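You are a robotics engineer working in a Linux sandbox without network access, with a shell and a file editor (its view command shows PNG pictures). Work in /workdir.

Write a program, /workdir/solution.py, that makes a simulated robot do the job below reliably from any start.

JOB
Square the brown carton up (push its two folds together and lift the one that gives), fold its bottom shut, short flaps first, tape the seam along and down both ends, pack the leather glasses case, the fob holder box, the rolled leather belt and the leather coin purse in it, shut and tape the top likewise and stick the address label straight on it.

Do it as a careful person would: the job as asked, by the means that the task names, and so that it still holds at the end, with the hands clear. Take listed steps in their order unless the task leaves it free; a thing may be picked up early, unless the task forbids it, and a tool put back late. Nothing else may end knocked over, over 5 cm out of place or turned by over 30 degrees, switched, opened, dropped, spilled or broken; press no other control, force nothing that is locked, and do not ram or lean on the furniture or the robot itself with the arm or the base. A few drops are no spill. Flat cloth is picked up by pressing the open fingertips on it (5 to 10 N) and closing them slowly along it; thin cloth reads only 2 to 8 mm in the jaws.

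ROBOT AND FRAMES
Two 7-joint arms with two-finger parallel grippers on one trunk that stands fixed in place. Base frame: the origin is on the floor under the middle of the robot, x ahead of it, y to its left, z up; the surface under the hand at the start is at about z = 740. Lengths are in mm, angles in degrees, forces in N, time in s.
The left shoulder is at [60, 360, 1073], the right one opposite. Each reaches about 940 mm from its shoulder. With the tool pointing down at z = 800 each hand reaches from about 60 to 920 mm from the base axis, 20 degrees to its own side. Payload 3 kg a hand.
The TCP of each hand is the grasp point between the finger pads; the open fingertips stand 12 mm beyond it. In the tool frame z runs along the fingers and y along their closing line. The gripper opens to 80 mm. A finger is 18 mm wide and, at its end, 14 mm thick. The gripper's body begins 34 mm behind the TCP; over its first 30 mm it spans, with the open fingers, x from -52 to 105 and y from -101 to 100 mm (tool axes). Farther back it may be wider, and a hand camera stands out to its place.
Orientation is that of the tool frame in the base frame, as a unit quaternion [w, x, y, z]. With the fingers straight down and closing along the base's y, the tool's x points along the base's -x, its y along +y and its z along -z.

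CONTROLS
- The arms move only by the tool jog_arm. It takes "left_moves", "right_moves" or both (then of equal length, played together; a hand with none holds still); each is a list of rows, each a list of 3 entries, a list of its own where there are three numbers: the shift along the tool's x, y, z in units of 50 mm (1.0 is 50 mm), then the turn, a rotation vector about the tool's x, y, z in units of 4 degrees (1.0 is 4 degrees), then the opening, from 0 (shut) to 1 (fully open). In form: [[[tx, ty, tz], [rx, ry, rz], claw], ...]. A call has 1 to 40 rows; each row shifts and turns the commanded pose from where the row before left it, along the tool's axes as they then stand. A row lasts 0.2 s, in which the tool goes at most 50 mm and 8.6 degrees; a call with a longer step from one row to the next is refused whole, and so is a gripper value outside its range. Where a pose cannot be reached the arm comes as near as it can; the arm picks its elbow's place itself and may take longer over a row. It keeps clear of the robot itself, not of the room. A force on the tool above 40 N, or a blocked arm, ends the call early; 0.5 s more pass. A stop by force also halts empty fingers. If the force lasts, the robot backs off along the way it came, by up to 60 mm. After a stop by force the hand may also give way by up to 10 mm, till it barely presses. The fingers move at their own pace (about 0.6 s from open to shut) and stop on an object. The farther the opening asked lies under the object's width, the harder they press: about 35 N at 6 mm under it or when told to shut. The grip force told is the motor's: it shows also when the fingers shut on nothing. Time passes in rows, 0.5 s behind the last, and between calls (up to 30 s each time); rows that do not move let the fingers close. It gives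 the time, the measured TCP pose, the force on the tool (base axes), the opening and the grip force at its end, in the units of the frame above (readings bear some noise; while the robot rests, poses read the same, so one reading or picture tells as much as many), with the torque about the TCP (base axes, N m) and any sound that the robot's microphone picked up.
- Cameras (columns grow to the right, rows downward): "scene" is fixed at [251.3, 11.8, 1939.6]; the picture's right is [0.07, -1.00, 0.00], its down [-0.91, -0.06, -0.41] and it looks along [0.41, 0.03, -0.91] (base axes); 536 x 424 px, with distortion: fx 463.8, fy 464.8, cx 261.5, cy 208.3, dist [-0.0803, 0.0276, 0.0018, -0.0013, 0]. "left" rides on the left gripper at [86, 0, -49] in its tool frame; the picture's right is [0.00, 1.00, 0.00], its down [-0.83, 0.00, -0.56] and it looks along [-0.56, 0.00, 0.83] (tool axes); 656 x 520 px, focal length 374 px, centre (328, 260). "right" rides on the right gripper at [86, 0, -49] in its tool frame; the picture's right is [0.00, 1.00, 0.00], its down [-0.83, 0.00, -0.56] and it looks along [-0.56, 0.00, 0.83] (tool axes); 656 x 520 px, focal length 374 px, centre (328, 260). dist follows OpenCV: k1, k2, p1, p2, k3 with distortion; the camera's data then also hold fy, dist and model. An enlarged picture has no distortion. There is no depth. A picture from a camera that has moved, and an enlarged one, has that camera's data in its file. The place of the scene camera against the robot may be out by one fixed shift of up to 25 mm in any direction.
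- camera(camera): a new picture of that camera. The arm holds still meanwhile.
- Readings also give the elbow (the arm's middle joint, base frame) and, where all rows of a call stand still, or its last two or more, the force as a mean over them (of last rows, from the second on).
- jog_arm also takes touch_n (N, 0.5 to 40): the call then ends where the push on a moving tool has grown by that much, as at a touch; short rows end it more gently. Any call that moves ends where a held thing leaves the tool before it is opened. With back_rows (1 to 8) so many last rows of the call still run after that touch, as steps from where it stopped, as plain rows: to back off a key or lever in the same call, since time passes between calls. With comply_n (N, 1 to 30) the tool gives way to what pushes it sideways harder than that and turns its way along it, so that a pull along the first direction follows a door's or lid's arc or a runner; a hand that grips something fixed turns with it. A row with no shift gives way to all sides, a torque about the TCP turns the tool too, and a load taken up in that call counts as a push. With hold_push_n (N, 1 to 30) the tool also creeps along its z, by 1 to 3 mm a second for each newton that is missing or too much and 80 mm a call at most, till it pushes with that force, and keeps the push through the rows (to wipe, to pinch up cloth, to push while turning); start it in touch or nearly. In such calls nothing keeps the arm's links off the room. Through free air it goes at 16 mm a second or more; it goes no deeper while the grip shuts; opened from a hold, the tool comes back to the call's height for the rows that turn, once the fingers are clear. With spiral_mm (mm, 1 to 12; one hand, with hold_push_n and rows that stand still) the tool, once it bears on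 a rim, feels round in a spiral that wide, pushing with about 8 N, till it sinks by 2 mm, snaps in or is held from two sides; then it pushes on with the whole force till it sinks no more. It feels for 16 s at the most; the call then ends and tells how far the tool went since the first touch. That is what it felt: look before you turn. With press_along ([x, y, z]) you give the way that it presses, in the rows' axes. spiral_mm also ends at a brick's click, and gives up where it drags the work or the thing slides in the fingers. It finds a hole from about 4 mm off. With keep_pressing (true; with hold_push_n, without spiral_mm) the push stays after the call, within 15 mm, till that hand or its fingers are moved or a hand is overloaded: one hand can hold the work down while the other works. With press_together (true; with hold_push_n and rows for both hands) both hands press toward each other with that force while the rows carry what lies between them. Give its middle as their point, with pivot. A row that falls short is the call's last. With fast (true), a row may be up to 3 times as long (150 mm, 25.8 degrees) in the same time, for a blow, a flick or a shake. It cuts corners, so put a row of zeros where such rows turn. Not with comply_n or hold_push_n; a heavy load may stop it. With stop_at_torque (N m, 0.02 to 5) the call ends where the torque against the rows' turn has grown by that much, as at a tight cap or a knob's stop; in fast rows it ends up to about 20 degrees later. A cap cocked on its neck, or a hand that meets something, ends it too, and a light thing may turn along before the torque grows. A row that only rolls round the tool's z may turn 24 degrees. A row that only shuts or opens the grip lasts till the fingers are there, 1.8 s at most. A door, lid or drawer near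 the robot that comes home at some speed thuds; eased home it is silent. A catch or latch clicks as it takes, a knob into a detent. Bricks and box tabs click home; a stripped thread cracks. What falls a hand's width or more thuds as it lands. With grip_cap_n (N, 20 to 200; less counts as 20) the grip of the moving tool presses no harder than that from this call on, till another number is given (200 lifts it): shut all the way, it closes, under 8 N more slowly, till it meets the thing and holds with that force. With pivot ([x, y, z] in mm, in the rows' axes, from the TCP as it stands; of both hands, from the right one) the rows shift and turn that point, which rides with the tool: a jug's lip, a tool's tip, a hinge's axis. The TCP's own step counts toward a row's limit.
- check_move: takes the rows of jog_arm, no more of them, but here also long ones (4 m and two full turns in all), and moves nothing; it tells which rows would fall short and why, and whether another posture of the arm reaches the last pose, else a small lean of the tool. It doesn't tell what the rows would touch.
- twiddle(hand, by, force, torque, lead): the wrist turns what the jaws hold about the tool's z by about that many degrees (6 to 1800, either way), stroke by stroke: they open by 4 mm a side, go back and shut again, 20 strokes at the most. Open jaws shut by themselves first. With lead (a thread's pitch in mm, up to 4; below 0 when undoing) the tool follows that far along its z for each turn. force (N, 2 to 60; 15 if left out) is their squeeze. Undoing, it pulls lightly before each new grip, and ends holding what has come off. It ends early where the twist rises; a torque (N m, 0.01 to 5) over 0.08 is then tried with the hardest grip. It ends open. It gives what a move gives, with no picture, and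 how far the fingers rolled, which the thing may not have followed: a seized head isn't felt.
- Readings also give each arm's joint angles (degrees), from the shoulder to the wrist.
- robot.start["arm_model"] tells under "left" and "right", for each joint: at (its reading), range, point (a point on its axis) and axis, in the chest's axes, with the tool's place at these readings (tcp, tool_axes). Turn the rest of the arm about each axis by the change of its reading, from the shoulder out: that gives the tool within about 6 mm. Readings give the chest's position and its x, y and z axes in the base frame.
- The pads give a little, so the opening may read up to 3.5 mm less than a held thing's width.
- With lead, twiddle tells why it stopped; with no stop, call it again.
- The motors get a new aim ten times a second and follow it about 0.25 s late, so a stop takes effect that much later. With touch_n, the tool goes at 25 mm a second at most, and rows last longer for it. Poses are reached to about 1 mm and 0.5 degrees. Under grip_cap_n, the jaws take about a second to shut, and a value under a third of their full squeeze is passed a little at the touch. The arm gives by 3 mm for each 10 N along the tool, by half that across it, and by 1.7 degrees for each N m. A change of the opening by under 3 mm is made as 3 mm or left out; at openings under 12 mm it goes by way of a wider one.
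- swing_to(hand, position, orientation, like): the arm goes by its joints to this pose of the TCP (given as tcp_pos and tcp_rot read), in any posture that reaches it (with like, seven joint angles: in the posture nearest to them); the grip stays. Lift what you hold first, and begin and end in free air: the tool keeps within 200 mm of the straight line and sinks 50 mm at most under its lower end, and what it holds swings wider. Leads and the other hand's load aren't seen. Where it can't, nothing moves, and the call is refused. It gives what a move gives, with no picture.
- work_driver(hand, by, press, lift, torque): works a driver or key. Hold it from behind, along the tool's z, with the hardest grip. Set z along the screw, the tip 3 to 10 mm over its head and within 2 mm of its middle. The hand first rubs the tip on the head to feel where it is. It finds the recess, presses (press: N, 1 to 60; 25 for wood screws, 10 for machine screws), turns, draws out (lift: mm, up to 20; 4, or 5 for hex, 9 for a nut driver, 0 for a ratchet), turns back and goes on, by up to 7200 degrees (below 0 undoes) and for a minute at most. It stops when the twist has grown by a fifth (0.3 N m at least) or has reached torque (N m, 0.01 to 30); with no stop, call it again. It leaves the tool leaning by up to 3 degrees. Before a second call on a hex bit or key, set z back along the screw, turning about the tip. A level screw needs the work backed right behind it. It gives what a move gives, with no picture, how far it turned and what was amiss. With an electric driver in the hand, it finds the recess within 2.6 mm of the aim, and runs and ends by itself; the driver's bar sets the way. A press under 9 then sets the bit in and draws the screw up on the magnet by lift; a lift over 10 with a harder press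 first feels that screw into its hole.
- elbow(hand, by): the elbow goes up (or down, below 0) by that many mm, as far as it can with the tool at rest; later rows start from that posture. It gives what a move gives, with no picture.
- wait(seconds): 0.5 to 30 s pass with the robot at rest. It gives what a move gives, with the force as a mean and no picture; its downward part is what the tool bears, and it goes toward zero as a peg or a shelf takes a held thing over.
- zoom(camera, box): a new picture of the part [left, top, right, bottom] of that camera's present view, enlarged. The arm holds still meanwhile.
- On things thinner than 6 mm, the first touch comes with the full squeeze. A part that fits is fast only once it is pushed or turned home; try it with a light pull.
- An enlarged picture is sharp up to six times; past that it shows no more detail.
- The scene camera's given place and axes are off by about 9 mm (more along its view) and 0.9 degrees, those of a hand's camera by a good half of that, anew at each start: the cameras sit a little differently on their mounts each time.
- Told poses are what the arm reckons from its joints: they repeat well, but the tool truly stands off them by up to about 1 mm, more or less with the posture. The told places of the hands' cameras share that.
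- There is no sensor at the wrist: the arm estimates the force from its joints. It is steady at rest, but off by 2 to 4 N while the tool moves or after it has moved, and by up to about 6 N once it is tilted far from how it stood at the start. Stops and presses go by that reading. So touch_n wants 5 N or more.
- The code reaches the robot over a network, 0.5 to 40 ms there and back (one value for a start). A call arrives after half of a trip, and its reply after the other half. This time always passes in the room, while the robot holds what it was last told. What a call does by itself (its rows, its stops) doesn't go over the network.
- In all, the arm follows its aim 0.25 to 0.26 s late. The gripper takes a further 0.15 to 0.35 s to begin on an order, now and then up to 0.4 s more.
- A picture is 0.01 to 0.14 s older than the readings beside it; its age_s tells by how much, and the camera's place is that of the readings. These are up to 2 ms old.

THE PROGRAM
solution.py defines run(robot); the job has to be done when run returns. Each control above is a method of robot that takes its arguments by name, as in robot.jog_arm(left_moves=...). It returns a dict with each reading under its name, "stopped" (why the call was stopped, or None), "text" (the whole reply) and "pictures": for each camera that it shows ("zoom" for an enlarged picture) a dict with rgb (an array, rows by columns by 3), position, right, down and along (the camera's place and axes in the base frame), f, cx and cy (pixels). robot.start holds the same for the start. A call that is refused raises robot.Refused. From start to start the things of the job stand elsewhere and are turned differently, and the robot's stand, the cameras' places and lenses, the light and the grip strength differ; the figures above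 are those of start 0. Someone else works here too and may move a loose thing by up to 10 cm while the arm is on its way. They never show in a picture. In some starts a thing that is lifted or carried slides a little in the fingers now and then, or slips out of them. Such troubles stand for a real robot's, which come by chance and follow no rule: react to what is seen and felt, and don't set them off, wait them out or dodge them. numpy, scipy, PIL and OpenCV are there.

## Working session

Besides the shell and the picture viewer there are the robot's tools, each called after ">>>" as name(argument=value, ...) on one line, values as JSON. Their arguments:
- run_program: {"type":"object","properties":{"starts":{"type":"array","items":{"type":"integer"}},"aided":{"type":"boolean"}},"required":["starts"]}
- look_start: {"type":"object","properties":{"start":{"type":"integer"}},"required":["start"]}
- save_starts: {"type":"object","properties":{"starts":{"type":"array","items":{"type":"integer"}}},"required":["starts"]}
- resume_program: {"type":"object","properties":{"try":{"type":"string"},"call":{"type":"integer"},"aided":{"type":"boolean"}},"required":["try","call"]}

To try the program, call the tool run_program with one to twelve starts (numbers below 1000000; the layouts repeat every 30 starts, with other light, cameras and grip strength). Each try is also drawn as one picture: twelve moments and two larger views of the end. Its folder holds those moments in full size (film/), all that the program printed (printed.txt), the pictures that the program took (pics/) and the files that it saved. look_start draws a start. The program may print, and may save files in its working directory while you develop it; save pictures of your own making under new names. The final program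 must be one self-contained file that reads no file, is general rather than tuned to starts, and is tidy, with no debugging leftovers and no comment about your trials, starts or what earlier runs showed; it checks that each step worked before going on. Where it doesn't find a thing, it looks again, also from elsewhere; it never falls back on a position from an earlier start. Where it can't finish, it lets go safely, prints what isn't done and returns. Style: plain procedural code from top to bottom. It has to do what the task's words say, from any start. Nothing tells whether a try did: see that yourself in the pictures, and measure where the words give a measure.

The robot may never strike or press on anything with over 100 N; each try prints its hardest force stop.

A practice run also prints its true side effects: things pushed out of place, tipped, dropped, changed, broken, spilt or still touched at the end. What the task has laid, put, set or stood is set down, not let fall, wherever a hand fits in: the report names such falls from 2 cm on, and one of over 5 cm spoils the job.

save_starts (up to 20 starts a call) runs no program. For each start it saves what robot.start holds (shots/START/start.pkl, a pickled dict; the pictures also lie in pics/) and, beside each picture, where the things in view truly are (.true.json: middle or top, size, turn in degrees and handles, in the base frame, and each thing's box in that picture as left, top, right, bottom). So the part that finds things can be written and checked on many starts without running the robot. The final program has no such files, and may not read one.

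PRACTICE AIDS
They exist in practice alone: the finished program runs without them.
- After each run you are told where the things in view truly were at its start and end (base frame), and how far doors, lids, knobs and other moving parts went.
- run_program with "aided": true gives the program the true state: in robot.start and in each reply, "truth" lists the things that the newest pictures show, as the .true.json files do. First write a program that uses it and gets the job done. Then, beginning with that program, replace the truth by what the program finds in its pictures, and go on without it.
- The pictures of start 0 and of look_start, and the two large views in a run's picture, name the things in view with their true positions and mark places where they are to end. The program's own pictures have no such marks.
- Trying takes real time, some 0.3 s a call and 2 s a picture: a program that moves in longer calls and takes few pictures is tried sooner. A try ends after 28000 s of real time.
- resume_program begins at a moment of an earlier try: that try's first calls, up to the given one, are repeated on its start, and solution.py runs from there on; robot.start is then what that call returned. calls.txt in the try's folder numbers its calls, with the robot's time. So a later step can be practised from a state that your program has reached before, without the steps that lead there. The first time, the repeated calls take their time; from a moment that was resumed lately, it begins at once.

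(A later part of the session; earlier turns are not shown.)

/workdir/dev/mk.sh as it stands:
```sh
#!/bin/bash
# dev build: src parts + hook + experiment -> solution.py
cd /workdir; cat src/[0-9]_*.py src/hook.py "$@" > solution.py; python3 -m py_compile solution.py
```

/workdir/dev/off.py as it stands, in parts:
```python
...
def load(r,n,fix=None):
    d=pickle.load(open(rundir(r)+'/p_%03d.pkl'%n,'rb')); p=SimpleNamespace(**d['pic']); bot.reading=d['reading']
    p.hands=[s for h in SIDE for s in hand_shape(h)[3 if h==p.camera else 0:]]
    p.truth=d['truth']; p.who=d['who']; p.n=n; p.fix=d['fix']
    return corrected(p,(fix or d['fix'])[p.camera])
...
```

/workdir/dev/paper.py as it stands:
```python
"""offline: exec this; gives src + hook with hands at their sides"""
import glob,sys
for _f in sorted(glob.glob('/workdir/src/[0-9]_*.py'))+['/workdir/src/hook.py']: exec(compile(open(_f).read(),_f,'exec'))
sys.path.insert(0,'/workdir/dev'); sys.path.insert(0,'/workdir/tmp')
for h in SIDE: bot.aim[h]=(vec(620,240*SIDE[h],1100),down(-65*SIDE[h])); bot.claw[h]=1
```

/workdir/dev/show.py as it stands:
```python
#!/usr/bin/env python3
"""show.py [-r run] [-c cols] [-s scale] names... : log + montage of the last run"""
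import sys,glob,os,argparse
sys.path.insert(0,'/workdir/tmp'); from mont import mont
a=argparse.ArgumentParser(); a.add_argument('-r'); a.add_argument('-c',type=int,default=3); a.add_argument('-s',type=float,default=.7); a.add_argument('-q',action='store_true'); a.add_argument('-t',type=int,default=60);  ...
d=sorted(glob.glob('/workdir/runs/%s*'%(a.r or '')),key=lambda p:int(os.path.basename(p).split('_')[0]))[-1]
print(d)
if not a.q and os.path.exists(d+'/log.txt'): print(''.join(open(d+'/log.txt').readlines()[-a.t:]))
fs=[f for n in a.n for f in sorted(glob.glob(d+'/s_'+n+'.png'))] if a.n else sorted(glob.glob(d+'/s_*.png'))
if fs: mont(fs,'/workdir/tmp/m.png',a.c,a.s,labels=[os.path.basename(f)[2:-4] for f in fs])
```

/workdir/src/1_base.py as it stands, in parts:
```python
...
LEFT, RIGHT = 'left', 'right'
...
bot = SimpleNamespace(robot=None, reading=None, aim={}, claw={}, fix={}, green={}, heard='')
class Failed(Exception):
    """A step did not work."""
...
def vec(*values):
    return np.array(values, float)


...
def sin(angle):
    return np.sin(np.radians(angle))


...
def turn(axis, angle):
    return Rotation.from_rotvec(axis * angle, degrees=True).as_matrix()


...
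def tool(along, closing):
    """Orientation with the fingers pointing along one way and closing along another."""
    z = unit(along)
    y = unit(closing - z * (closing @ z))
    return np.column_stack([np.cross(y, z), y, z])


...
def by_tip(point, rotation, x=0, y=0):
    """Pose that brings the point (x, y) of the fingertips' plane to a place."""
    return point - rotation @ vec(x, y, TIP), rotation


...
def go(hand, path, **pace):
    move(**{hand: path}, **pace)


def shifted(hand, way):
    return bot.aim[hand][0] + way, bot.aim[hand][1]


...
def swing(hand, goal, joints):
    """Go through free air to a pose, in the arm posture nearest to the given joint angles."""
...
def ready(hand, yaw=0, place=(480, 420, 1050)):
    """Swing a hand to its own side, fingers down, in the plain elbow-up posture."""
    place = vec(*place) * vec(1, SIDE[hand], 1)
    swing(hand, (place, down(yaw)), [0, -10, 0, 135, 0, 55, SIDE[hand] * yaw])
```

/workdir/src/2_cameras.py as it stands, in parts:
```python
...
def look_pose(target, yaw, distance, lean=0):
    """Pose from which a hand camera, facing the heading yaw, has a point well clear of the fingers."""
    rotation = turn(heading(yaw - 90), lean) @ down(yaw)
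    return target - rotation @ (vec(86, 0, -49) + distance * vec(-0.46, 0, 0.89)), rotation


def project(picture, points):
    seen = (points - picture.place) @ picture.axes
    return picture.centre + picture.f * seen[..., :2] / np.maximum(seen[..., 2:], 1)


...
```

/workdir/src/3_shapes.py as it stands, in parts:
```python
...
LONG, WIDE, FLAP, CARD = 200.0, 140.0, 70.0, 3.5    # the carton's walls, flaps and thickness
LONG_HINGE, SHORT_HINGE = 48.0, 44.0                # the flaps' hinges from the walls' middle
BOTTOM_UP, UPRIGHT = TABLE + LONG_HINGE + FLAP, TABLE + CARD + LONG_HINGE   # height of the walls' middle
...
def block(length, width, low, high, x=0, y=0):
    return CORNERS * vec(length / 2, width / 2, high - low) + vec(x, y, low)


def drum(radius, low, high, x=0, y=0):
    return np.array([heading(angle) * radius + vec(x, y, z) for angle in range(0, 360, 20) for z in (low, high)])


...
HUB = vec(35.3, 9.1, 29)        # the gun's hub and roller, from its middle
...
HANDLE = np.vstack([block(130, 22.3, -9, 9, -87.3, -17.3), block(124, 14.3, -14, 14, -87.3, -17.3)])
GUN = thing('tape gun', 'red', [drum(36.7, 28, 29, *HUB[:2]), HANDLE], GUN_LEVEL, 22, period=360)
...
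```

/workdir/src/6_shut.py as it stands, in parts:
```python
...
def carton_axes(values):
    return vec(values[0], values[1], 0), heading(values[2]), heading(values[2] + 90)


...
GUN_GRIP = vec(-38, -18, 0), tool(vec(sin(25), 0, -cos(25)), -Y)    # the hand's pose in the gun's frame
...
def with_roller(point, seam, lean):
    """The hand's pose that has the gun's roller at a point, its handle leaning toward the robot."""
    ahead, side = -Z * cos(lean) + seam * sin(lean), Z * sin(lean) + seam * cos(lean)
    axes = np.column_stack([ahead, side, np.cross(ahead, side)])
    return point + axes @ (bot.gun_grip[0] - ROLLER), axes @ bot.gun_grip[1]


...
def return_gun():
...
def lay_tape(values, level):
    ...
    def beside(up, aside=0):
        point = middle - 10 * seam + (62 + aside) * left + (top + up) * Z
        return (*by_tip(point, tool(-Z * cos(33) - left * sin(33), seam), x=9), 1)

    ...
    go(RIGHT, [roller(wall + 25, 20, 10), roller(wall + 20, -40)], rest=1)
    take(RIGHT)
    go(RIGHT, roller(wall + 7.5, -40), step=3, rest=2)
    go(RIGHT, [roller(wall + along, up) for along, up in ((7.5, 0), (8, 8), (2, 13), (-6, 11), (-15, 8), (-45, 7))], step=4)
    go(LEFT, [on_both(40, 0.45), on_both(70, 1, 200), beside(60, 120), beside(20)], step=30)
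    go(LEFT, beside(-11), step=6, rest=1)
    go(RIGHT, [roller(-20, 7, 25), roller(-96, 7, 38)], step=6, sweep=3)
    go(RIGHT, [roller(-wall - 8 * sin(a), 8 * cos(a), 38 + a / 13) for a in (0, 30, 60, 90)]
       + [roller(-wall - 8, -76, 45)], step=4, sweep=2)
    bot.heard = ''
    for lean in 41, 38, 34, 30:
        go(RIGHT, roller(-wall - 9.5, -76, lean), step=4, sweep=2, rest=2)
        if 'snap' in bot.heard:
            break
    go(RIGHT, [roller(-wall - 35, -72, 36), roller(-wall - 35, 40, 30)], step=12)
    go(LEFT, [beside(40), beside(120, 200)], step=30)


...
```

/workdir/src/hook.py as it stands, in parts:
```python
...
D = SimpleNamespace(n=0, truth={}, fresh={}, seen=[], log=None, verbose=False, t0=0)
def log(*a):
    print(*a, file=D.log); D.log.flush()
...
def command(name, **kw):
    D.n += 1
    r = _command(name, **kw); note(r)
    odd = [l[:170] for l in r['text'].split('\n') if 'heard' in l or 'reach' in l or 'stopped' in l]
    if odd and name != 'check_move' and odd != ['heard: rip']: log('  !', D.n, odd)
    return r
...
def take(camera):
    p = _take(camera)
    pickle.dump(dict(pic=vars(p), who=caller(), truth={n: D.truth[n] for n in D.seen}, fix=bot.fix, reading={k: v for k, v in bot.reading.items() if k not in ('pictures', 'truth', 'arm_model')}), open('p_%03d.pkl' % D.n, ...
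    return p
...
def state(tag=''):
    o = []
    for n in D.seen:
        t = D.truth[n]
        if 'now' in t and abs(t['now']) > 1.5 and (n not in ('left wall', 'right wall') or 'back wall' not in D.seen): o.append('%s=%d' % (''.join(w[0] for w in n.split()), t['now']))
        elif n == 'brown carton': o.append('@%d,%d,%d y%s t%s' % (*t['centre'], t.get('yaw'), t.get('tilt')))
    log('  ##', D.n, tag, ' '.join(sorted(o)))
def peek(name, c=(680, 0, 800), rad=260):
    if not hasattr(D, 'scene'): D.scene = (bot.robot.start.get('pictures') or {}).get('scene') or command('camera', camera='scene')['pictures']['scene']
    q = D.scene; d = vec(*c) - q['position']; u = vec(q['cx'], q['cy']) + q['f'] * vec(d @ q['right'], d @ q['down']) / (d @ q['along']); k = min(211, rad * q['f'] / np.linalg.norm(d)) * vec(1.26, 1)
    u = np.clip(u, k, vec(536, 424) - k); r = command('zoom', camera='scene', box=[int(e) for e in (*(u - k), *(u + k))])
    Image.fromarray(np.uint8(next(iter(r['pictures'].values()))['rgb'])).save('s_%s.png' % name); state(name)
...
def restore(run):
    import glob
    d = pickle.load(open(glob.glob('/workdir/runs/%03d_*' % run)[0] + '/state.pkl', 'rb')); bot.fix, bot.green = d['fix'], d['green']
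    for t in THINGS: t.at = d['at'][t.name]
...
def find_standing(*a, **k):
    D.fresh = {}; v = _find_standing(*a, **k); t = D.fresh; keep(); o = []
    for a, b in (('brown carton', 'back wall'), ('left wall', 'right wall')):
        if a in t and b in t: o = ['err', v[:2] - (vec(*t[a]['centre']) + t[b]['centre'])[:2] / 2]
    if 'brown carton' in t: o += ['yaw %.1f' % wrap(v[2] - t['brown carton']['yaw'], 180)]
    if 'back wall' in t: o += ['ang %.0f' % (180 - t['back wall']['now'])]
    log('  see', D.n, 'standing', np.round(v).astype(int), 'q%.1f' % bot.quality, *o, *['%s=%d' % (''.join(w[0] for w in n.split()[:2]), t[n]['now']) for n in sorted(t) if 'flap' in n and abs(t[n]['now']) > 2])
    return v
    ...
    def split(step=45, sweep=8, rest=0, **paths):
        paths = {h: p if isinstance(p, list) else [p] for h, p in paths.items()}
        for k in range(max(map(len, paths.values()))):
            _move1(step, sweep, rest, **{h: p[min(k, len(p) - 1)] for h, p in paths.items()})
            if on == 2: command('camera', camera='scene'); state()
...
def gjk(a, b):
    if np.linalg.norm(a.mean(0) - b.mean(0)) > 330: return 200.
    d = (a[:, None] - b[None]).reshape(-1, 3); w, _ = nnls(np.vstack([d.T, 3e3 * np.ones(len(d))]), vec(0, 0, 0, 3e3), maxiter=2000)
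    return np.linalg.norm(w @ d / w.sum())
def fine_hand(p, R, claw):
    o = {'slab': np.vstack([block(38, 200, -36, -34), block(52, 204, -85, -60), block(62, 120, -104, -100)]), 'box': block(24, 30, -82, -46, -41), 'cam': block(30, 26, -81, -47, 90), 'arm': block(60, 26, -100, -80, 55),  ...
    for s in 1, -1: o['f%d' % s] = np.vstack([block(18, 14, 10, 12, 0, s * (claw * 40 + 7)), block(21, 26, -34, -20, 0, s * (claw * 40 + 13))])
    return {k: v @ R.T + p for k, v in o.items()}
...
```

View /workdir/tmp/m.png

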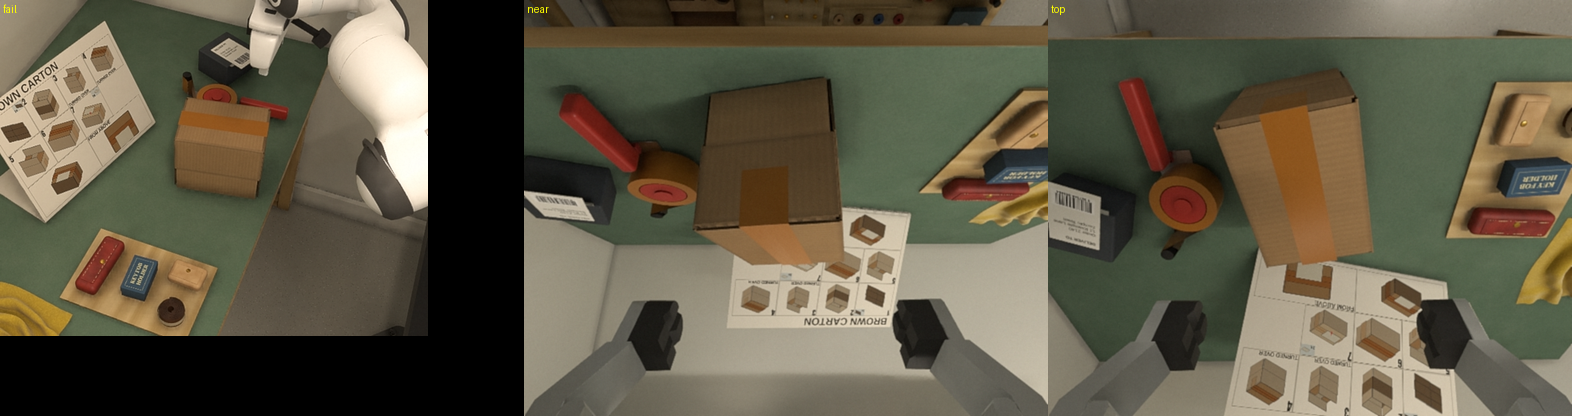

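```bash
cd /workdir; cut -c1-150 runs/038_start27/log.txt | tail -32; grep -n "heard" runs/066_start4/printed.txt | head; ls runs/066_start4 | head -30
```

```text
  ## 2 0 @693,86,859 y152.0 t90 bbf=89 bw=90 fbf=88 lbf=89 rbf=89
  gun  gam 25.3 [-40.9 -16.5  -1. ] d [ 84.2 -17.5  39.7] F [ 1.8 -0.7  5.3] T [-0.15, -0.03, 0.37]
5 l l (711 58 924) e(-0 -0 3|0) F(0 1 8) o80
6 top r (504 107 1088) e(1 -0 0|1) F(2 -0 7) o22
    !  ['heard: rip, rip, rip, rip']
  q [  -8   49   37   80    3   63 -100] [ 114   14  -68  118  164   15 -191]
7 corner r (468 126 1063) e(-0 1 -1|1) F(1 1 -0) o22
  q [  -8   49   37   80    3   63 -100] [ 134   45  -85  124  160   23 -164]
8 down r (468 125 1043) e(-0 -0 -2|1) F(-0 1 -0) o22
    !  ['heard: rip']
  q [  -8   49   37   80    3   63 -100] [ 133   50  -84  125  161   26 -160]
9 down r (468 125 1023) e(0 -0 -2|1) F(-2 1 -2) o22
  q [  -8   49   37   80    3   63 -100] [ 132   54  -82  126  164   28 -159]
10 down r (468 125 1008) e(-0 -0 -2|1) F(-1 1 -3) o22
  q [  -8   49   37   80    3   63 -100] [ 132   61  -82  126  164   30 -152]
  ## 11 1 @694,86,859 y152.0 t90 bbf=89 bw=90 fbf=88 lbf=89 rbf=89
12 tw-38 r (483 117 1020) e(-1 -0 -2|1) F(-4 -1 -3) o22
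    !  ['heard: snap']
  q [  -8   49   37   80    3   63 -100] [ 130   54  -82  126  157   31 -147]
13 tw-30 r (503 106 1031) e(-2 0 -1|1) F(-4 1 0) o22
  q [  -8   49   37   79    3   63 -100] [ 126   47  -82  126  149   34 -142]
14 tw-22 r (526 94 1038) e(-1 -0 -1|1) F(-2 1 2) o22
  q [  -8   49   37   80    3   63 -100] [ 121   41  -81  125  142   37 -135]
  ## 15 2 @703,84,859 y159.0 t90 bbf=89 bw=90 fbf=88 lbf=89 rbf=89
16 off r (495 111 1037) e(1 -1 -2|0) F(3 -2 -3) o22
  ## 17 3 @702,84,859 y158.0 t90 bbf=89 bw=90 fbf=88 lbf=89 rbf=89
18 off r (478 121 1121) e(1 -0 -2|0) F(2 0 -4) o22
  ## 19 4 @702,84,859 y158.0 t90 bbf=89 bw=90 fbf=88 lbf=89 rbf=89
calls.txt
film
film.png
log.txt
p_005.pkl
p_009.pkl
p_011.pkl
p_030.pkl
p_096.pkl
p_097.pkl
pics
printed.txt
s_gun.png
s_taped.png
solution.py
state.pkl
```

```bash
cd /workdir; cat >> src/hook.py <<'E'
def rectify(p, origin, u, v, name, size=(160, 130), k=3):
    g = origin + np.stack(np.meshgrid(np.arange(-size[0] / 2, size[0] / 2, 1 / k), np.arange(-15, size[1] - 15, 1 / k)), -1) @ np.array([u, v])
    im = cv2.remap(p.rgb, np.float32(project(p, g)), None, cv2.INTER_CUBIC)
    for d in range(0, size[1] - 15, 10): cv2.line(im, (0, (d + 15) * k), (30 if d % 50 else 70, (d + 15) * k), (0, 255, 255), 1)
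    Image.fromarray(im).save('s_%s.png' % name)
E
cat > dev/x3.py <<'E'
def main():
    restore(66); GUN.at=vec(725,-252.7,2.7); bot.gun_grip=GUN_GRIP; D.verbose=True
    v=vec(654,-36,2,90,40,90,45,90); level=BOTTOM_UP
    middle, seam, left = carton_axes(v)
    top, wall = level + LONG_HINGE + CARD + 1, LONG / 2 + CARD
    def roller(along, up, lean=0):
        return with_roller(middle + along * seam + (top + up) * Z, seam, lean)
    go(RIGHT, roller(-wall-8,-42,45),step=4,rest=2)
    go(RIGHT, roller(-wall-16,-43,45),step=4,rest=2)
    go(RIGHT, roller(-wall-16,-72,45),step=4,rest=2)
    for lean in 41,38,35,32,29,26,23:
        go(RIGHT, roller(-wall - 16, -72, lean), step=4, sweep=2, rest=2); command('camera',camera='scene'); state(str(lean))
        if 'snap' in bot.heard: break
    go(RIGHT, [roller(-wall - 35, -64, 36), roller(-wall - 35, 40, 30)], step=12)
    go(LEFT, [shifted(LEFT,50*Z),shifted(LEFT,vec(0,200,120))])
    return_gun()
    v=find_standing(BOTTOM_UP, vec(*v[:4], 90, 90, 90, 90)); middle, seam, left = carton_axes(v); ready(RIGHT)
    swing(LEFT, look_pose(middle-100*seam+870*Z,0,260,lean=35),[0,-10,0,135,0,55,0]); rectify(take(LEFT),middle-wall*seam+top*Z,-left,-Z,'near')
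    go(LEFT, look_pose(middle+900*Z,0,330)); rectify(take(LEFT),middle+wall*seam+top*Z,-left,-seam,'top',(160,240),2)
    swing(LEFT, look_pose(middle+100*seam+870*Z,-150,260,lean=0),[0,10,0,115,0,55,-150]); rectify(take(LEFT),middle+wall*seam+top*Z,left,-Z,'far')
E
dev/mk.sh dev/x3.py
```

```text
(no output)
```

>>> resume_program(try="066_start4", call=196, aided=true)

```text
start 4: the program ran to its end; ended at 381 s after 37 calls; force stops 0; side effects: none; picture: runs/068_start4/film.png
truly, at the start (base frame, mm): brown carton middle [712.0, 93.0, 742.0], turned -81.0 degrees; leather glasses case middle [825.0, 335.0, 761.0], turned -93.0 degrees; brown carton inside top [670.0, 86.0, 813.0], turned -81.0 degrees; fob holder box middle [730.0, 335.0, 763.0], turned -86.0 degrees; rolled leather belt middle [635.0, 385.0, 760.0], turned 120.0 degrees; leather coin purse middle [638.0, 285.0, 757.0], turned -2.0 degrees; address label middle [773.0, -411.0, 815.0], turned -112.0 degrees; brown carton back bottom flap middle [650.0, -58.0, 751.0], turned to 0.0 degrees (shut 90.0, open 0.0); brown carton right bottom flap middle [659.0, -88.0, 744.0], turned to -0.0 degrees (shut 90.0, open 0.0); brown carton back wall middle [733.0, -46.0, 751.0], turned to 178.0 degrees (shut 90.0, open 0.0); red tape gun middle [725.0, -253.0, 769.0], turned 3.0 degrees; brown carton front bottom flap middle [629.0, 80.0, 742.0], turned to 0.0 degrees (shut 90.0, open 0.0); brown carton left bottom flap middle [628.0, 110.0, 748.0], turned to 0.0 degrees (shut 90.0, open 0.0); brown carton back top flap middle [816.0, -33.0, 751.0], turned to 0.0 degrees (shut 90.0, open 0.0); brown carton left wall middle [707.0, 122.0, 748.0], turned to 2.0 degrees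 (shut 90.0, open 0.0)
truly, at the end (base frame, mm): brown carton middle [654.0, 37.0, 859.0], turned -178.0 degrees; leather glasses case middle [825.0, 335.0, 761.0], turned -93.0 degrees; brown carton inside top [657.0, -35.0, 901.0], turned -178.0 degrees; fob holder box middle [730.0, 335.0, 763.0], turned -86.0 degrees; rolled leather belt middle [635.0, 385.0, 760.0], turned 120.0 degrees; leather coin purse middle [638.0, 285.0, 757.0], turned -2.0 degrees; address label middle [773.0, -411.0, 815.0], turned -112.0 degrees; brown carton right bottom flap middle [591.0, -38.0, 903.0], turned to 90.0 degrees (shut 90.0, open 0.0); brown carton front bottom flap middle [655.0, 1.0, 907.0], turned to 90.3 degrees (shut 90.0, open 0.0); brown carton back bottom flap middle [658.0, -71.0, 907.0], turned to 90.3 degrees (shut 90.0, open 0.0); brown carton left bottom flap middle [723.0, -32.0, 903.0], turned to 90.0 degrees (shut 90.0, open 0.0); brown carton right wall middle [555.0, -39.0, 859.0], turned to 89.9 degrees (shut 90.0, open 0.0); brown carton back wall middle [660.0, -107.0, 859.0], turned to 90.1 degrees (shut 90.0, open 0.0); brown carton left wall middle [758.0, -31.0, 859.0], turned to 89.9 degrees (shut 90.0, open 0.0); brown carton right top flap middle [555.0, -39.0, 779.0], turned to 0.1 degrees (shut 90.0, open 0.0); brown carton front top flap middle [654.0, 36.0, 775.0], turned to 1.4 degrees (shut 90.0, open 0.0)
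truly, parts that move: brown carton back bottom flap turns from 90 (shut) to 0 (open) degrees: 0 at the start, 0 to 90.3 on the way, 90.3 at the end; brown carton right bottom flap turns from 90 (shut) to 0 (open) degrees: -0 at the start, -0 to 90 on the way, 90 at the end; brown carton back wall turns from 90 (shut) to 0 (open) degrees: 178 at the start, 90.1 to 178 on the way, 90.1 at the end; brown carton front bottom flap turns from 90 (shut) to 0 (open) degrees: 0 at the start, 0 to 90.3 on the way, 90.3 at the end; brown carton left bottom flap turns from 90 (shut) to 0 (open) degrees: 0 at the start, 0 to 90 on the way, 90 at the end; brown carton back top flap turns from 90 (shut) to 0 (open) degrees: 0 at the start, 0 to 0.6 on the way, 0.6 at the end; brown carton left wall turns from 90 (shut) to 0 (open) degrees: 2 at the start, 2 to 89.9 on the way, 89.9 at the end; brown carton right wall turns from 90 (shut) to 0 (open) degrees: 89.8 at the start, 89.8 to 89.9 on the way, 89.9 at the end
```

```bash
cd /workdir; python3 dev/show.py -t 90 -s .8| cut -c1-130
```

```text
/workdir/runs/068_start4
  ! 1 ['heard: rip, rip']
1 main:1064 r (438 -45 1018) e(-1 -1 -1) F(-2 4 -2) o22 
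2 main:1065 r (431 -44 1018) e(1 -0 -0) F(3 3 -3) o22 
3 main:1066 r (430 -44 989) e(-0 -0 -0) F(1 3 -2) o22 
4 main:1068 r (442 -44 996) e(0 -0 -0) F(0 4 -2) o22 
  ## 5 41 @652,35,859 y-178.0 t90 bbf=90 fbf=90 rw=89
6 main:1068 r (449 -43 1001) e(-1 -0 1) F(-3 4 -2) o22 
  ## 7 38 @652,35,859 y-178.0 t90 bbf=90 fbf=90 rw=89
8 main:1068 r (456 -42 1006) e(-3 0 1) F(-6 2 3) o22 
  ## 9 35 @653,36,859 y-178.0 t90 bbf=90 fbf=90 rw=89
10 main:1068 r (463 -42 1011) e(-4 1 2) F(-10 2 7) o22 
  ## 11 32 @655,37,859 y-178.0 t90 bbf=90 fbf=90 rw=89
12 main:1068 r (471 -41 1016) e(-5 1 4) F(-16 1 12) o22 
  ## 13 29 @655,37,859 y-177.0 t90 bbf=90 fbf=90 rw=89
14 main:1068 r (479 -41 1020) e(-6 1 6) F(-17 0 17) o22 
  ## 15 26 @656,38,859 y-177.0 t90 bbf=90 fbf=90 ftf=2 rw=89
16 main:1068 r (488 -40 1025) e(-7 2 8) F(-20 1 23) o22 
  ## 17 23 @656,38,859 y-177.0 t90 bbf=90 fbf=90 ftf=2 rw=89
18 main:1070 r (453 -43 1122) e(-1 0 -1) F(2 3 -4) o22 
19 main:1071 l (643 223 1035) e(1 -1 -9) F(-1 -0 -0) o80 
  ! 20 ['heard: snap']
20 return_gun:849 r (672 -250 1061) e(-1 -0 1) F(3 2 -2) o22 
21 return_gun:850 r (689 -272 789) e(1 0 0) F(-0 2 -5) o22 
22 return_gun:851 r (689 -272 770) e(1 0 1) F(0 2 -5) o22 
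23 return_gun:852 r (689 -272 770) e(1 1 1) F(0 1 -1) o48 
24 return_gun:853 r (638 -274 878) e(0 0 0) F(1 1 -2) o48 
25 withdraw:500 l (642 240 1051) e(0 0 -9) F(1 -1 -0) o80 
25 withdraw:500 r (637 -275 1060) e(-0 -0 0) F(-1 2 -0) o80 
  see 29 standing [657 -36   2  90  90  90  88  90] q1.7 err [ 0.6 -1. ] yaw 0.4 ang 90 bb=90 fb=90 lb=90 rb=90
33 main:1075 l (591 -35 1146) e(0 1 1) F(1 1 0) o80 
FAILED swing_to was refused: it found no way there; nothing moved
  ## 37 fail @654,37,859 y-178.0 t90 bbf=90 bw=90 fbf=90 lbf=90 rbf=90
real s 67 robot s 381 calls 37
```

View /workdir/tmp/m.png

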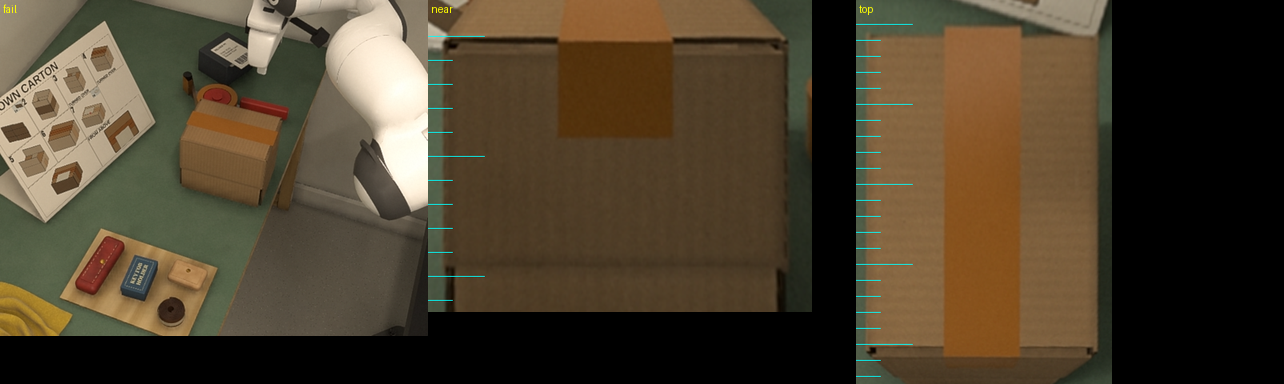

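```bash
cd /workdir; cat > dev/x3.py <<'E'
def main():
    restore(66); GUN.at=vec(725,-252.7,2.7); bot.gun_grip=GUN_GRIP; D.verbose=True
    v=vec(654,-36,2,90,40,90,45,90); level=BOTTOM_UP
    middle, seam, left = carton_axes(v)
    top, wall = level + LONG_HINGE + CARD + 1, LONG / 2 + CARD
    def roller(along, up, lean=0, side=0):
        return with_roller(middle + along * seam + (top + up) * Z - side*left, seam, lean)
    go(RIGHT, roller(-wall-8,-58,45),step=4,rest=2)
    for a,up,lean,s in [(a,-58,45,0) for a in (20,35,50)]+[(a,-58,l,0) for a,l in ((65,35),(80,25),(100,15),(120,5))]+[(120,-58,5,s) for s in range(20,241,20)]:
        go(RIGHT, roller(-wall - a, up, lean, s), step=8, sweep=3, rest=2); log(a,up,lean,s)
        if 'snap' in bot.heard: break
    peek('1')
    go(RIGHT, shifted(RIGHT,100*Z))
    v=find_standing(BOTTOM_UP, vec(*v[:4], 90, 90, 90, 90)) if 0 else v
E
dev/mk.sh dev/x3.py
```

```text
(no output)
```

>>> resume_program(try="066_start4", call=196, aided=true)

```text
start 4: the program ran to its end; ended at 341 s after 10 calls; force stops 0; side effects: carton front bottom is still touched; tape gun is still touched; picture: runs/069_start4/film.png
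truly, at the start (base frame, mm): brown carton middle [712.0, 93.0, 742.0], turned -81.0 degrees; leather glasses case middle [825.0, 335.0, 761.0], turned -93.0 degrees; brown carton inside top [670.0, 86.0, 813.0], turned -81.0 degrees; fob holder box middle [730.0, 335.0, 763.0], turned -86.0 degrees; rolled leather belt middle [635.0, 385.0, 760.0], turned 120.0 degrees; leather coin purse middle [638.0, 285.0, 757.0], turned -2.0 degrees; address label middle [773.0, -411.0, 815.0], turned -112.0 degrees; brown carton back bottom flap middle [650.0, -58.0, 751.0], turned to 0.0 degrees (shut 90.0, open 0.0); brown carton right bottom flap middle [659.0, -88.0, 744.0], turned to -0.0 degrees (shut 90.0, open 0.0); brown carton back wall middle [733.0, -46.0, 751.0], turned to 178.0 degrees (shut 90.0, open 0.0); red tape gun middle [725.0, -253.0, 769.0], turned 3.0 degrees; brown carton front bottom flap middle [629.0, 80.0, 742.0], turned to 0.0 degrees (shut 90.0, open 0.0); brown carton left bottom flap middle [628.0, 110.0, 748.0], turned to 0.0 degrees (shut 90.0, open 0.0); brown carton back top flap middle [816.0, -33.0, 751.0], turned to 0.0 degrees (shut 90.0, open 0.0); brown carton left wall middle [707.0, 122.0, 748.0], turned to 2.0 degrees (shut 90.0, open 0.0)
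truly, at the end (base frame, mm): brown carton middle [652.0, 36.0, 859.0], turned -178.0 degrees; leather glasses case middle [825.0, 335.0, 761.0], turned -93.0 degrees; fob holder box middle [730.0, 335.0, 763.0], turned -86.0 degrees; rolled leather belt middle [635.0, 385.0, 760.0], turned 120.0 degrees; leather coin purse middle [638.0, 285.0, 757.0], turned -2.0 degrees; address label middle [773.0, -411.0, 815.0], turned -112.0 degrees; brown carton front bottom flap middle [654.0, 0.0, 907.0], turned to 90.3 degrees (shut 90.0, open 0.0); red tape gun middle [463.0, -42.0, 1101.0], turned 0.0 degrees; brown carton back bottom flap middle [656.0, -72.0, 907.0], turned to 90.3 degrees (shut 90.0, open 0.0); brown carton right wall middle [553.0, -40.0, 859.0], turned to 89.8 degrees (shut 90.0, open 0.0); brown carton left wall middle [756.0, -33.0, 859.0], turned to 89.8 degrees (shut 90.0, open 0.0); brown carton front top flap middle [652.0, 35.0, 775.0], turned to 0.4 degrees (shut 90.0, open 0.0); brown carton right top flap middle [553.0, -40.0, 779.0], turned to 0.1 degrees (shut 90.0, open 0.0); brown carton left top flap middle [756.0, -33.0, 779.0], turned to 0.0 degrees (shut 90.0, open 0.0); order board middle [730.0, 335.0, 743.0], turned -90.0 degrees; carton leaflet middle [1044.0, 41.0, 873.0], turned -105.0 degrees
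truly, parts that move: brown carton back bottom flap turns from 90 (shut) to 0 (open) degrees: 0 at the start, 0 to 90.3 on the way, 90.3 at the end; brown carton right bottom flap turns from 90 (shut) to 0 (open) degrees: -0 at the start, -0 to -0 on the way, -0 at the end; brown carton back wall turns from 90 (shut) to 0 (open) degrees: 178 at the start, 178 to 178 on the way, 178 at the end; brown carton front bottom flap turns from 90 (shut) to 0 (open) degrees: 0 at the start, 0 to 90.3 on the way, 90.3 at the end; brown carton left bottom flap turns from 90 (shut) to 0 (open) degrees: 0 at the start, 0 to 0 on the way, 0 at the end; brown carton back top flap turns from 90 (shut) to 0 (open) degrees: 0 at the start, 0 to 0 on the way, 0 at the end; brown carton left wall turns from 90 (shut) to 0 (open) degrees: 2 at the start, 2 to 89.8 on the way, 89.8 at the end; brown carton right wall turns from 90 (shut) to 0 (open) degrees: 89.8 at the start, 89.8 to 89.9 on the way, 89.8 at the end
```

```bash
cd /workdir; python3 dev/show.py -t 90 -s .8| cut -c1-130
```

```text
/workdir/runs/069_start4
  ! 1 ['heard: rip, rip']
1 main:1064 r (438 -43 1002) e(-0 0 -2) F(-2 3 -2) o22 
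2 main:1066 r (427 -44 1003) e(1 0 -0) F(3 2 -3) o22 
20 -58 45 0
3 main:1066 r (412 -44 1003) e(1 1 -1) F(3 3 -3) o22 
35 -58 45 0
4 main:1066 r (398 -45 1002) e(1 0 -1) F(4 3 -3) o22 
50 -58 45 0
5 main:1066 r (410 -44 1019) e(1 1 0) F(1 1 -3) o22 
65 -58 35 0
6 main:1066 r (425 -43 1029) e(1 1 -1) F(3 3 -1) o22 
80 -58 25 0
  ! 7 ['heard: snap']
7 main:1066 r (436 -43 1035) e(0 1 0) F(2 2 -1) o22 
100 -58 15 0
  ## 9 1 @652,35,859 y-178.0 t90 bbf=90 fbf=90 lw=89 rw=89
10 main:1069 r (436 -42 1134) e(0 1 -1) F(2 2 -2) o22 
real s 26 robot s 341 calls 10
```

View /workdir/runs/069_start4/film.png

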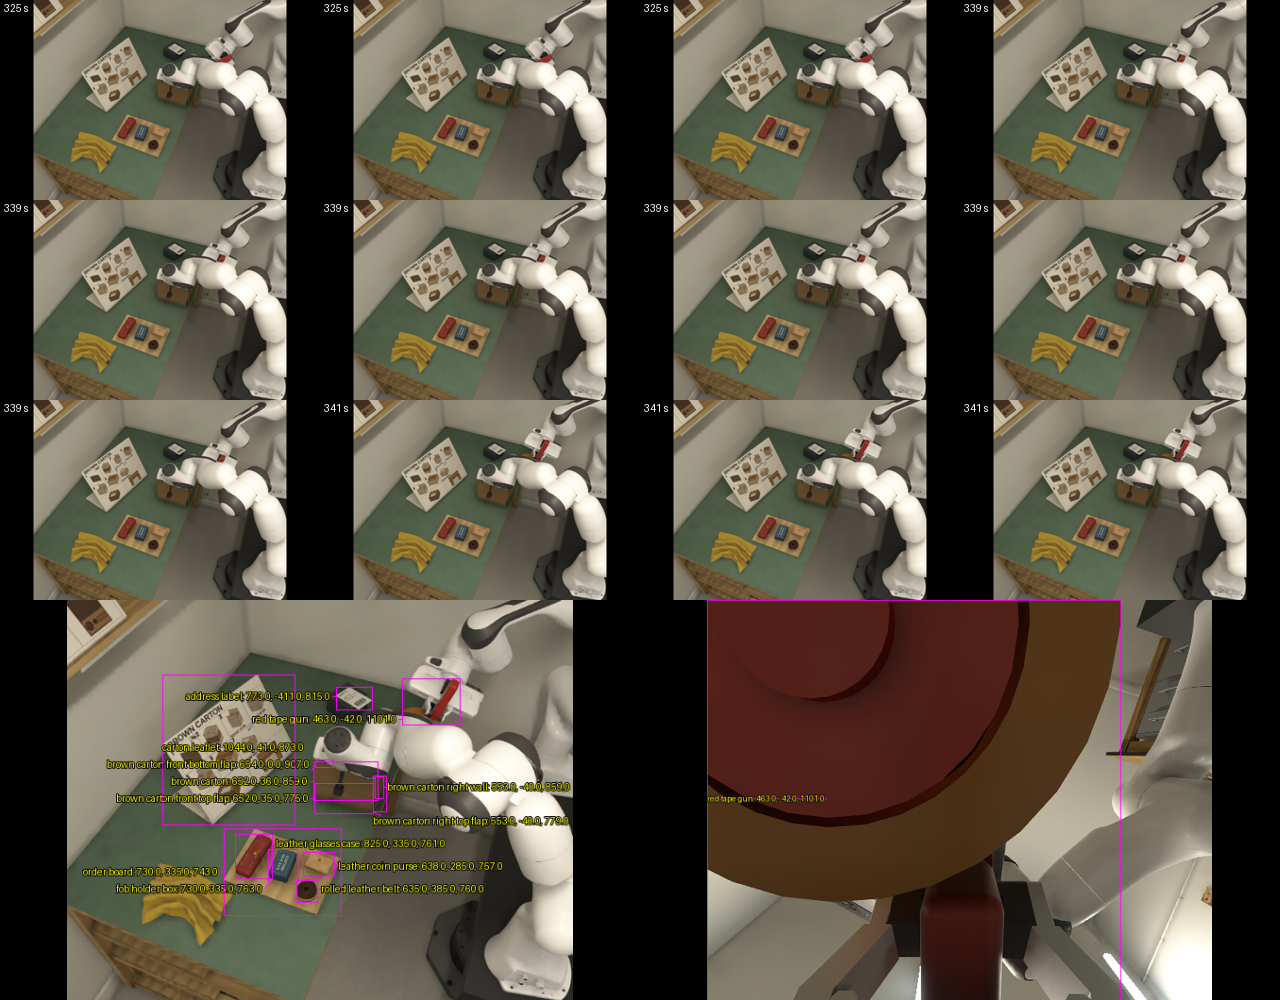

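```bash
cd /workdir
python3 - <<'E'
s=open('src/6_shut.py').read()
a=s.index("       + [roller(-wall - 8, -76, 45)]"); b=s.index("    go(LEFT, [beside(40), beside(120, 200)]")
s=s[:a]+'''       + [roller(-wall - 8, -58, 45)], step=4, sweep=2, rest=1)
    bot.heard = ''
    go(RIGHT, [roller(-wall - 45, -58, 45), roller(-wall - 80, -58, 25), roller(-wall - 120, -58, 5)], step=8, sweep=3)
    if 'snap' not in bot.heard:
        raise Failed('the tape was not cut')
    go(RIGHT, roller(-wall - 90, 30, 5), step=25)
'''+s[b:]
open('src/6_shut.py','w').write(s)
E
cat >> dev/paper.py <<'E'
import json
def layouts():
    for d in sorted(glob.glob('/workdir/shots/*'), key=lambda d: int(d.split('/')[-1])):
        T={}
        for f in glob.glob(d+'/pics/*.true.json'):
            j=json.load(open(f)); j=j if isinstance(j,list) else j.get('things',j)
            for t in j: T[t['name']]=t
        yield int(d.split('/')[-1]),T
def solids(T):
    o={}
    for n,t in T.items():
        c=vec(*t['centre']) if 'centre' in t else None
        if n=='red tape gun':
            for k,v in dict(roll=drum(56,-29,29,*HUB[:2]),handle=HANDLE,head=block(60,50,-29,29,125,-40)).items(): o[k]=v@turn(Z,t['yaw']).T+c
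        elif n=='address label': o['label']=block(100,150,-75,2)@turn(Z,t['yaw']).T+c
        elif any(k in n for k in('leather','fob','order board')) and 'goal' not in n:
            s=t['size']; o[n]=block(s[0],s[1],-s[2]/2,s[2]/2)@turn(Z,t['yaw']).T+c
    return o
def against(poses):
    """least clearance between hands at poses [(p,R,claw)] and the things, per layout"""
    out=[]
    for k,T in layouts():
        S=solids(T); out.append((*min((gjk(u,v),i,j) for P in poses for i,u in fine_hand(*P).items() for j,v in S.items()),k))
    return [('%.0f'%a,*b) for a,*b in sorted(out)]
E
cat > tmp/p2.py <<'E'
exec(open('/workdir/dev/paper.py').read())
def fp(side,M,z,roll,lean,gap):
    R=turn(X,side*lean)@turn(Y,roll)@tool(-side*Y,np.cross(-side*Y,-Z))
    return (*by_tip(vec(*M,z)+side*Y*(73.5+gap+9*sin(lean)),R),1)
print(fp(1,(0,0),0,0,15,0)[1])
for M in (654,-36),(654,0),(654,15):
  for z,roll in (839,0),(812,180):
    for side in 1,-1: print(M,z,side,against([fp(side,M,z,roll,15,g) for g in (-8,20)])[:4])
for k,T in layouts():
    t=T.get('red tape gun'); l=T.get('address label'); print(k,t and (t['centre'][:2],t['yaw']), l and (l['centre'][:2],l['yaw']), end=' | ')
E
python3 tmp/p2.py
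```

```text
[[ 0.   1.   0. ]
 [ 0.3  0.  -1. ]
 [-1.   0.  -0.3]]
(654, -36) 839 1 [('35', 'cam', 'order board', 8), ('37', 'cam', 'order board', 18), ('39', 'cam', 'order board', 25), ('44', 'cam', 'order board', 1)]
(654, -36) 839 -1 [('0', 'arm', 'handle', 8), ('0', 'cam', 'handle', 5), ('0', 'cam', 'handle', 10), ('0', 'arm', 'handle', 15)]
(654, -36) 812 1 [('41', 'wrist', 'leather coin purse', 8), ('41', 'wrist', 'leather coin purse', 13), ('42', 'wrist', 'leather coin purse', 18), ('43', 'wrist', 'leather coin purse', 25)]
(654, -36) 812 -1 [('8', 'slab', 'roll', 9), ('8', 'slab', 'roll', 2), ('8', 'slab', 'roll', 5), ('8', 'slab', 'roll', 7)]
(654, 0) 839 1 [('14', 'cam', 'order board', 8), ('15', 'cam', 'order board', 18), ('15', 'cam', 'order board', 25), ('17', 'cam', 'order board', 1)]
(654, 0) 839 -1 [('17', 'arm', 'handle', 25), ('17', 'arm', 'handle', 8), ('18', 'arm', 'handle', 10), ('20', 'arm', 'handle', 15)]
(654, 0) 812 1 [('32', 'wrist', 'leather coin purse', 8), ('32', 'wrist', 'leather coin purse', 13), ('33', 'wrist', 'leather coin purse', 18), ('33', 'wrist', 'leather coin purse', 25)]
(654, 0) 812 -1 [('8', 'slab', 'roll', 18), ('8', 'slab', 'roll', 5), ('9', 'slab', 'roll', 21), ('9', 'slab', 'roll', 10)]
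(654, 15) 839 1 [('3', 'cam', 'leather coin purse', 8), ('5', 'cam', 'leather coin purse', 13), ('7', 'cam', 'leather coin purse', 18), ('9', 'cam', 'leather coin purse', 25)]
(654, 15) 839 -1 [('24', 'arm', 'roll', 5), ('28', 'arm', 'roll', 18), ('31', 'arm', 'handle', 25), ('31', 'arm', 'handle', 8)]
(654, 15) 812 1 [('23', 'box', 'leather coin purse', 8), ('25', 'box', 'leather coin purse', 13), ('26', 'box', 'leather coin purse', 18), ('27', 'box', 'leather coin purse', 25)]
(654, 15) 812 -1 [('10', 'slab', 'roll', 18), ('11', 'slab', 'roll', 5), ('11', 'slab', 'roll', 10), ('12', 'slab', 'roll', 21)]
0 ([732.0, -251.0], 1.0) ([746.0, -430.0], -55.0) | 1 ([732.0, -253.0], 2.0) ([783.0, -413.0], -104.0) | 2 ([730.0, -269.0], 7.0) ([809.0, -433.0], -95.0) | 3 ([739.0, -256.0], -5.0) ([771.0, -415.0], -105.0) | 4 ([725.0, -253.0], 3.0) ([773.0, -411.0], -112.0) | 5 ([707.0, -242.0], -3.0) ([808.0, -418.0], -68.0) | 6 ([728.0, -249.0], -1.0) ([788.0, -418.0], -120.0) | 7 ([732.0, -248.0], -2.0) ([775.0, -399.0], -99.0) | 8 ([729.0, -243.0], -5.0) ([732.0, -425.0], -78.0) | 9 ([739.0, -262.0], 3.0) ([791.0, -431.0], -99.0) | 10 ([715.0, -243.0], -5.0) ([734.0, -407.0], -94.0) | 11 ([740.0, -249.0], 0.0) ([796.0, -412.0], -104.0) | 12 ([717.0, -247.0], -1.0) ([757.0, -415.0], -84.0) | 13 ([741.0, -277.0], -1.0) ([773.0, -423.0], -100.0) | 14 ([718.0, -246.0], -2.0) ([791.0, -421.0], -87.0) | 15 ([720.0, -244.0], -4.0) ([800.0, -422.0], -111.0) | 16 None ([745.0, -397.0], -115.0) | 17 ([740.0, -250.0], 0.0) ([753.0, -390.0], -95.0) | 18 ([714.0, -246.0], 7.0) ([790.0, -430.0], -71.0) | 19 None ([797.0, -409.0], -80.0) | 20 ([715.0, -258.0], 3.0) ([755.0, -413.0], -112.0) | 21 ([725.0, -246.0], 4.0) ([740.0, -457.0], -64.0) | 22 ([740.0, -250.0], 0.0) ([772.0, -407.0], -75.0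) | 23 ([731.0, -255.0], 12.0) ([809.0, -441.0], -82.0) | 24 ([713.0, -261.0], -2.0) ([784.0, -415.0], -109.0) | 25 ([744.0, -246.0], -6.0) ([765.0, -412.0], -111.0) | 26 ([740.0, -250.0], 0.0) ([772.0, -394.0], -88.0) | 27 ([740.0, -249.0], 0.0) ([774.0, -405.0], -90.0) | 28 ([740.0, -249.0], 0.0) ([774.0, -405.0], -90.0) | 29 ([740.0, -249.0], 0.0) ([774.0, -405.0], -90.0) | 
```

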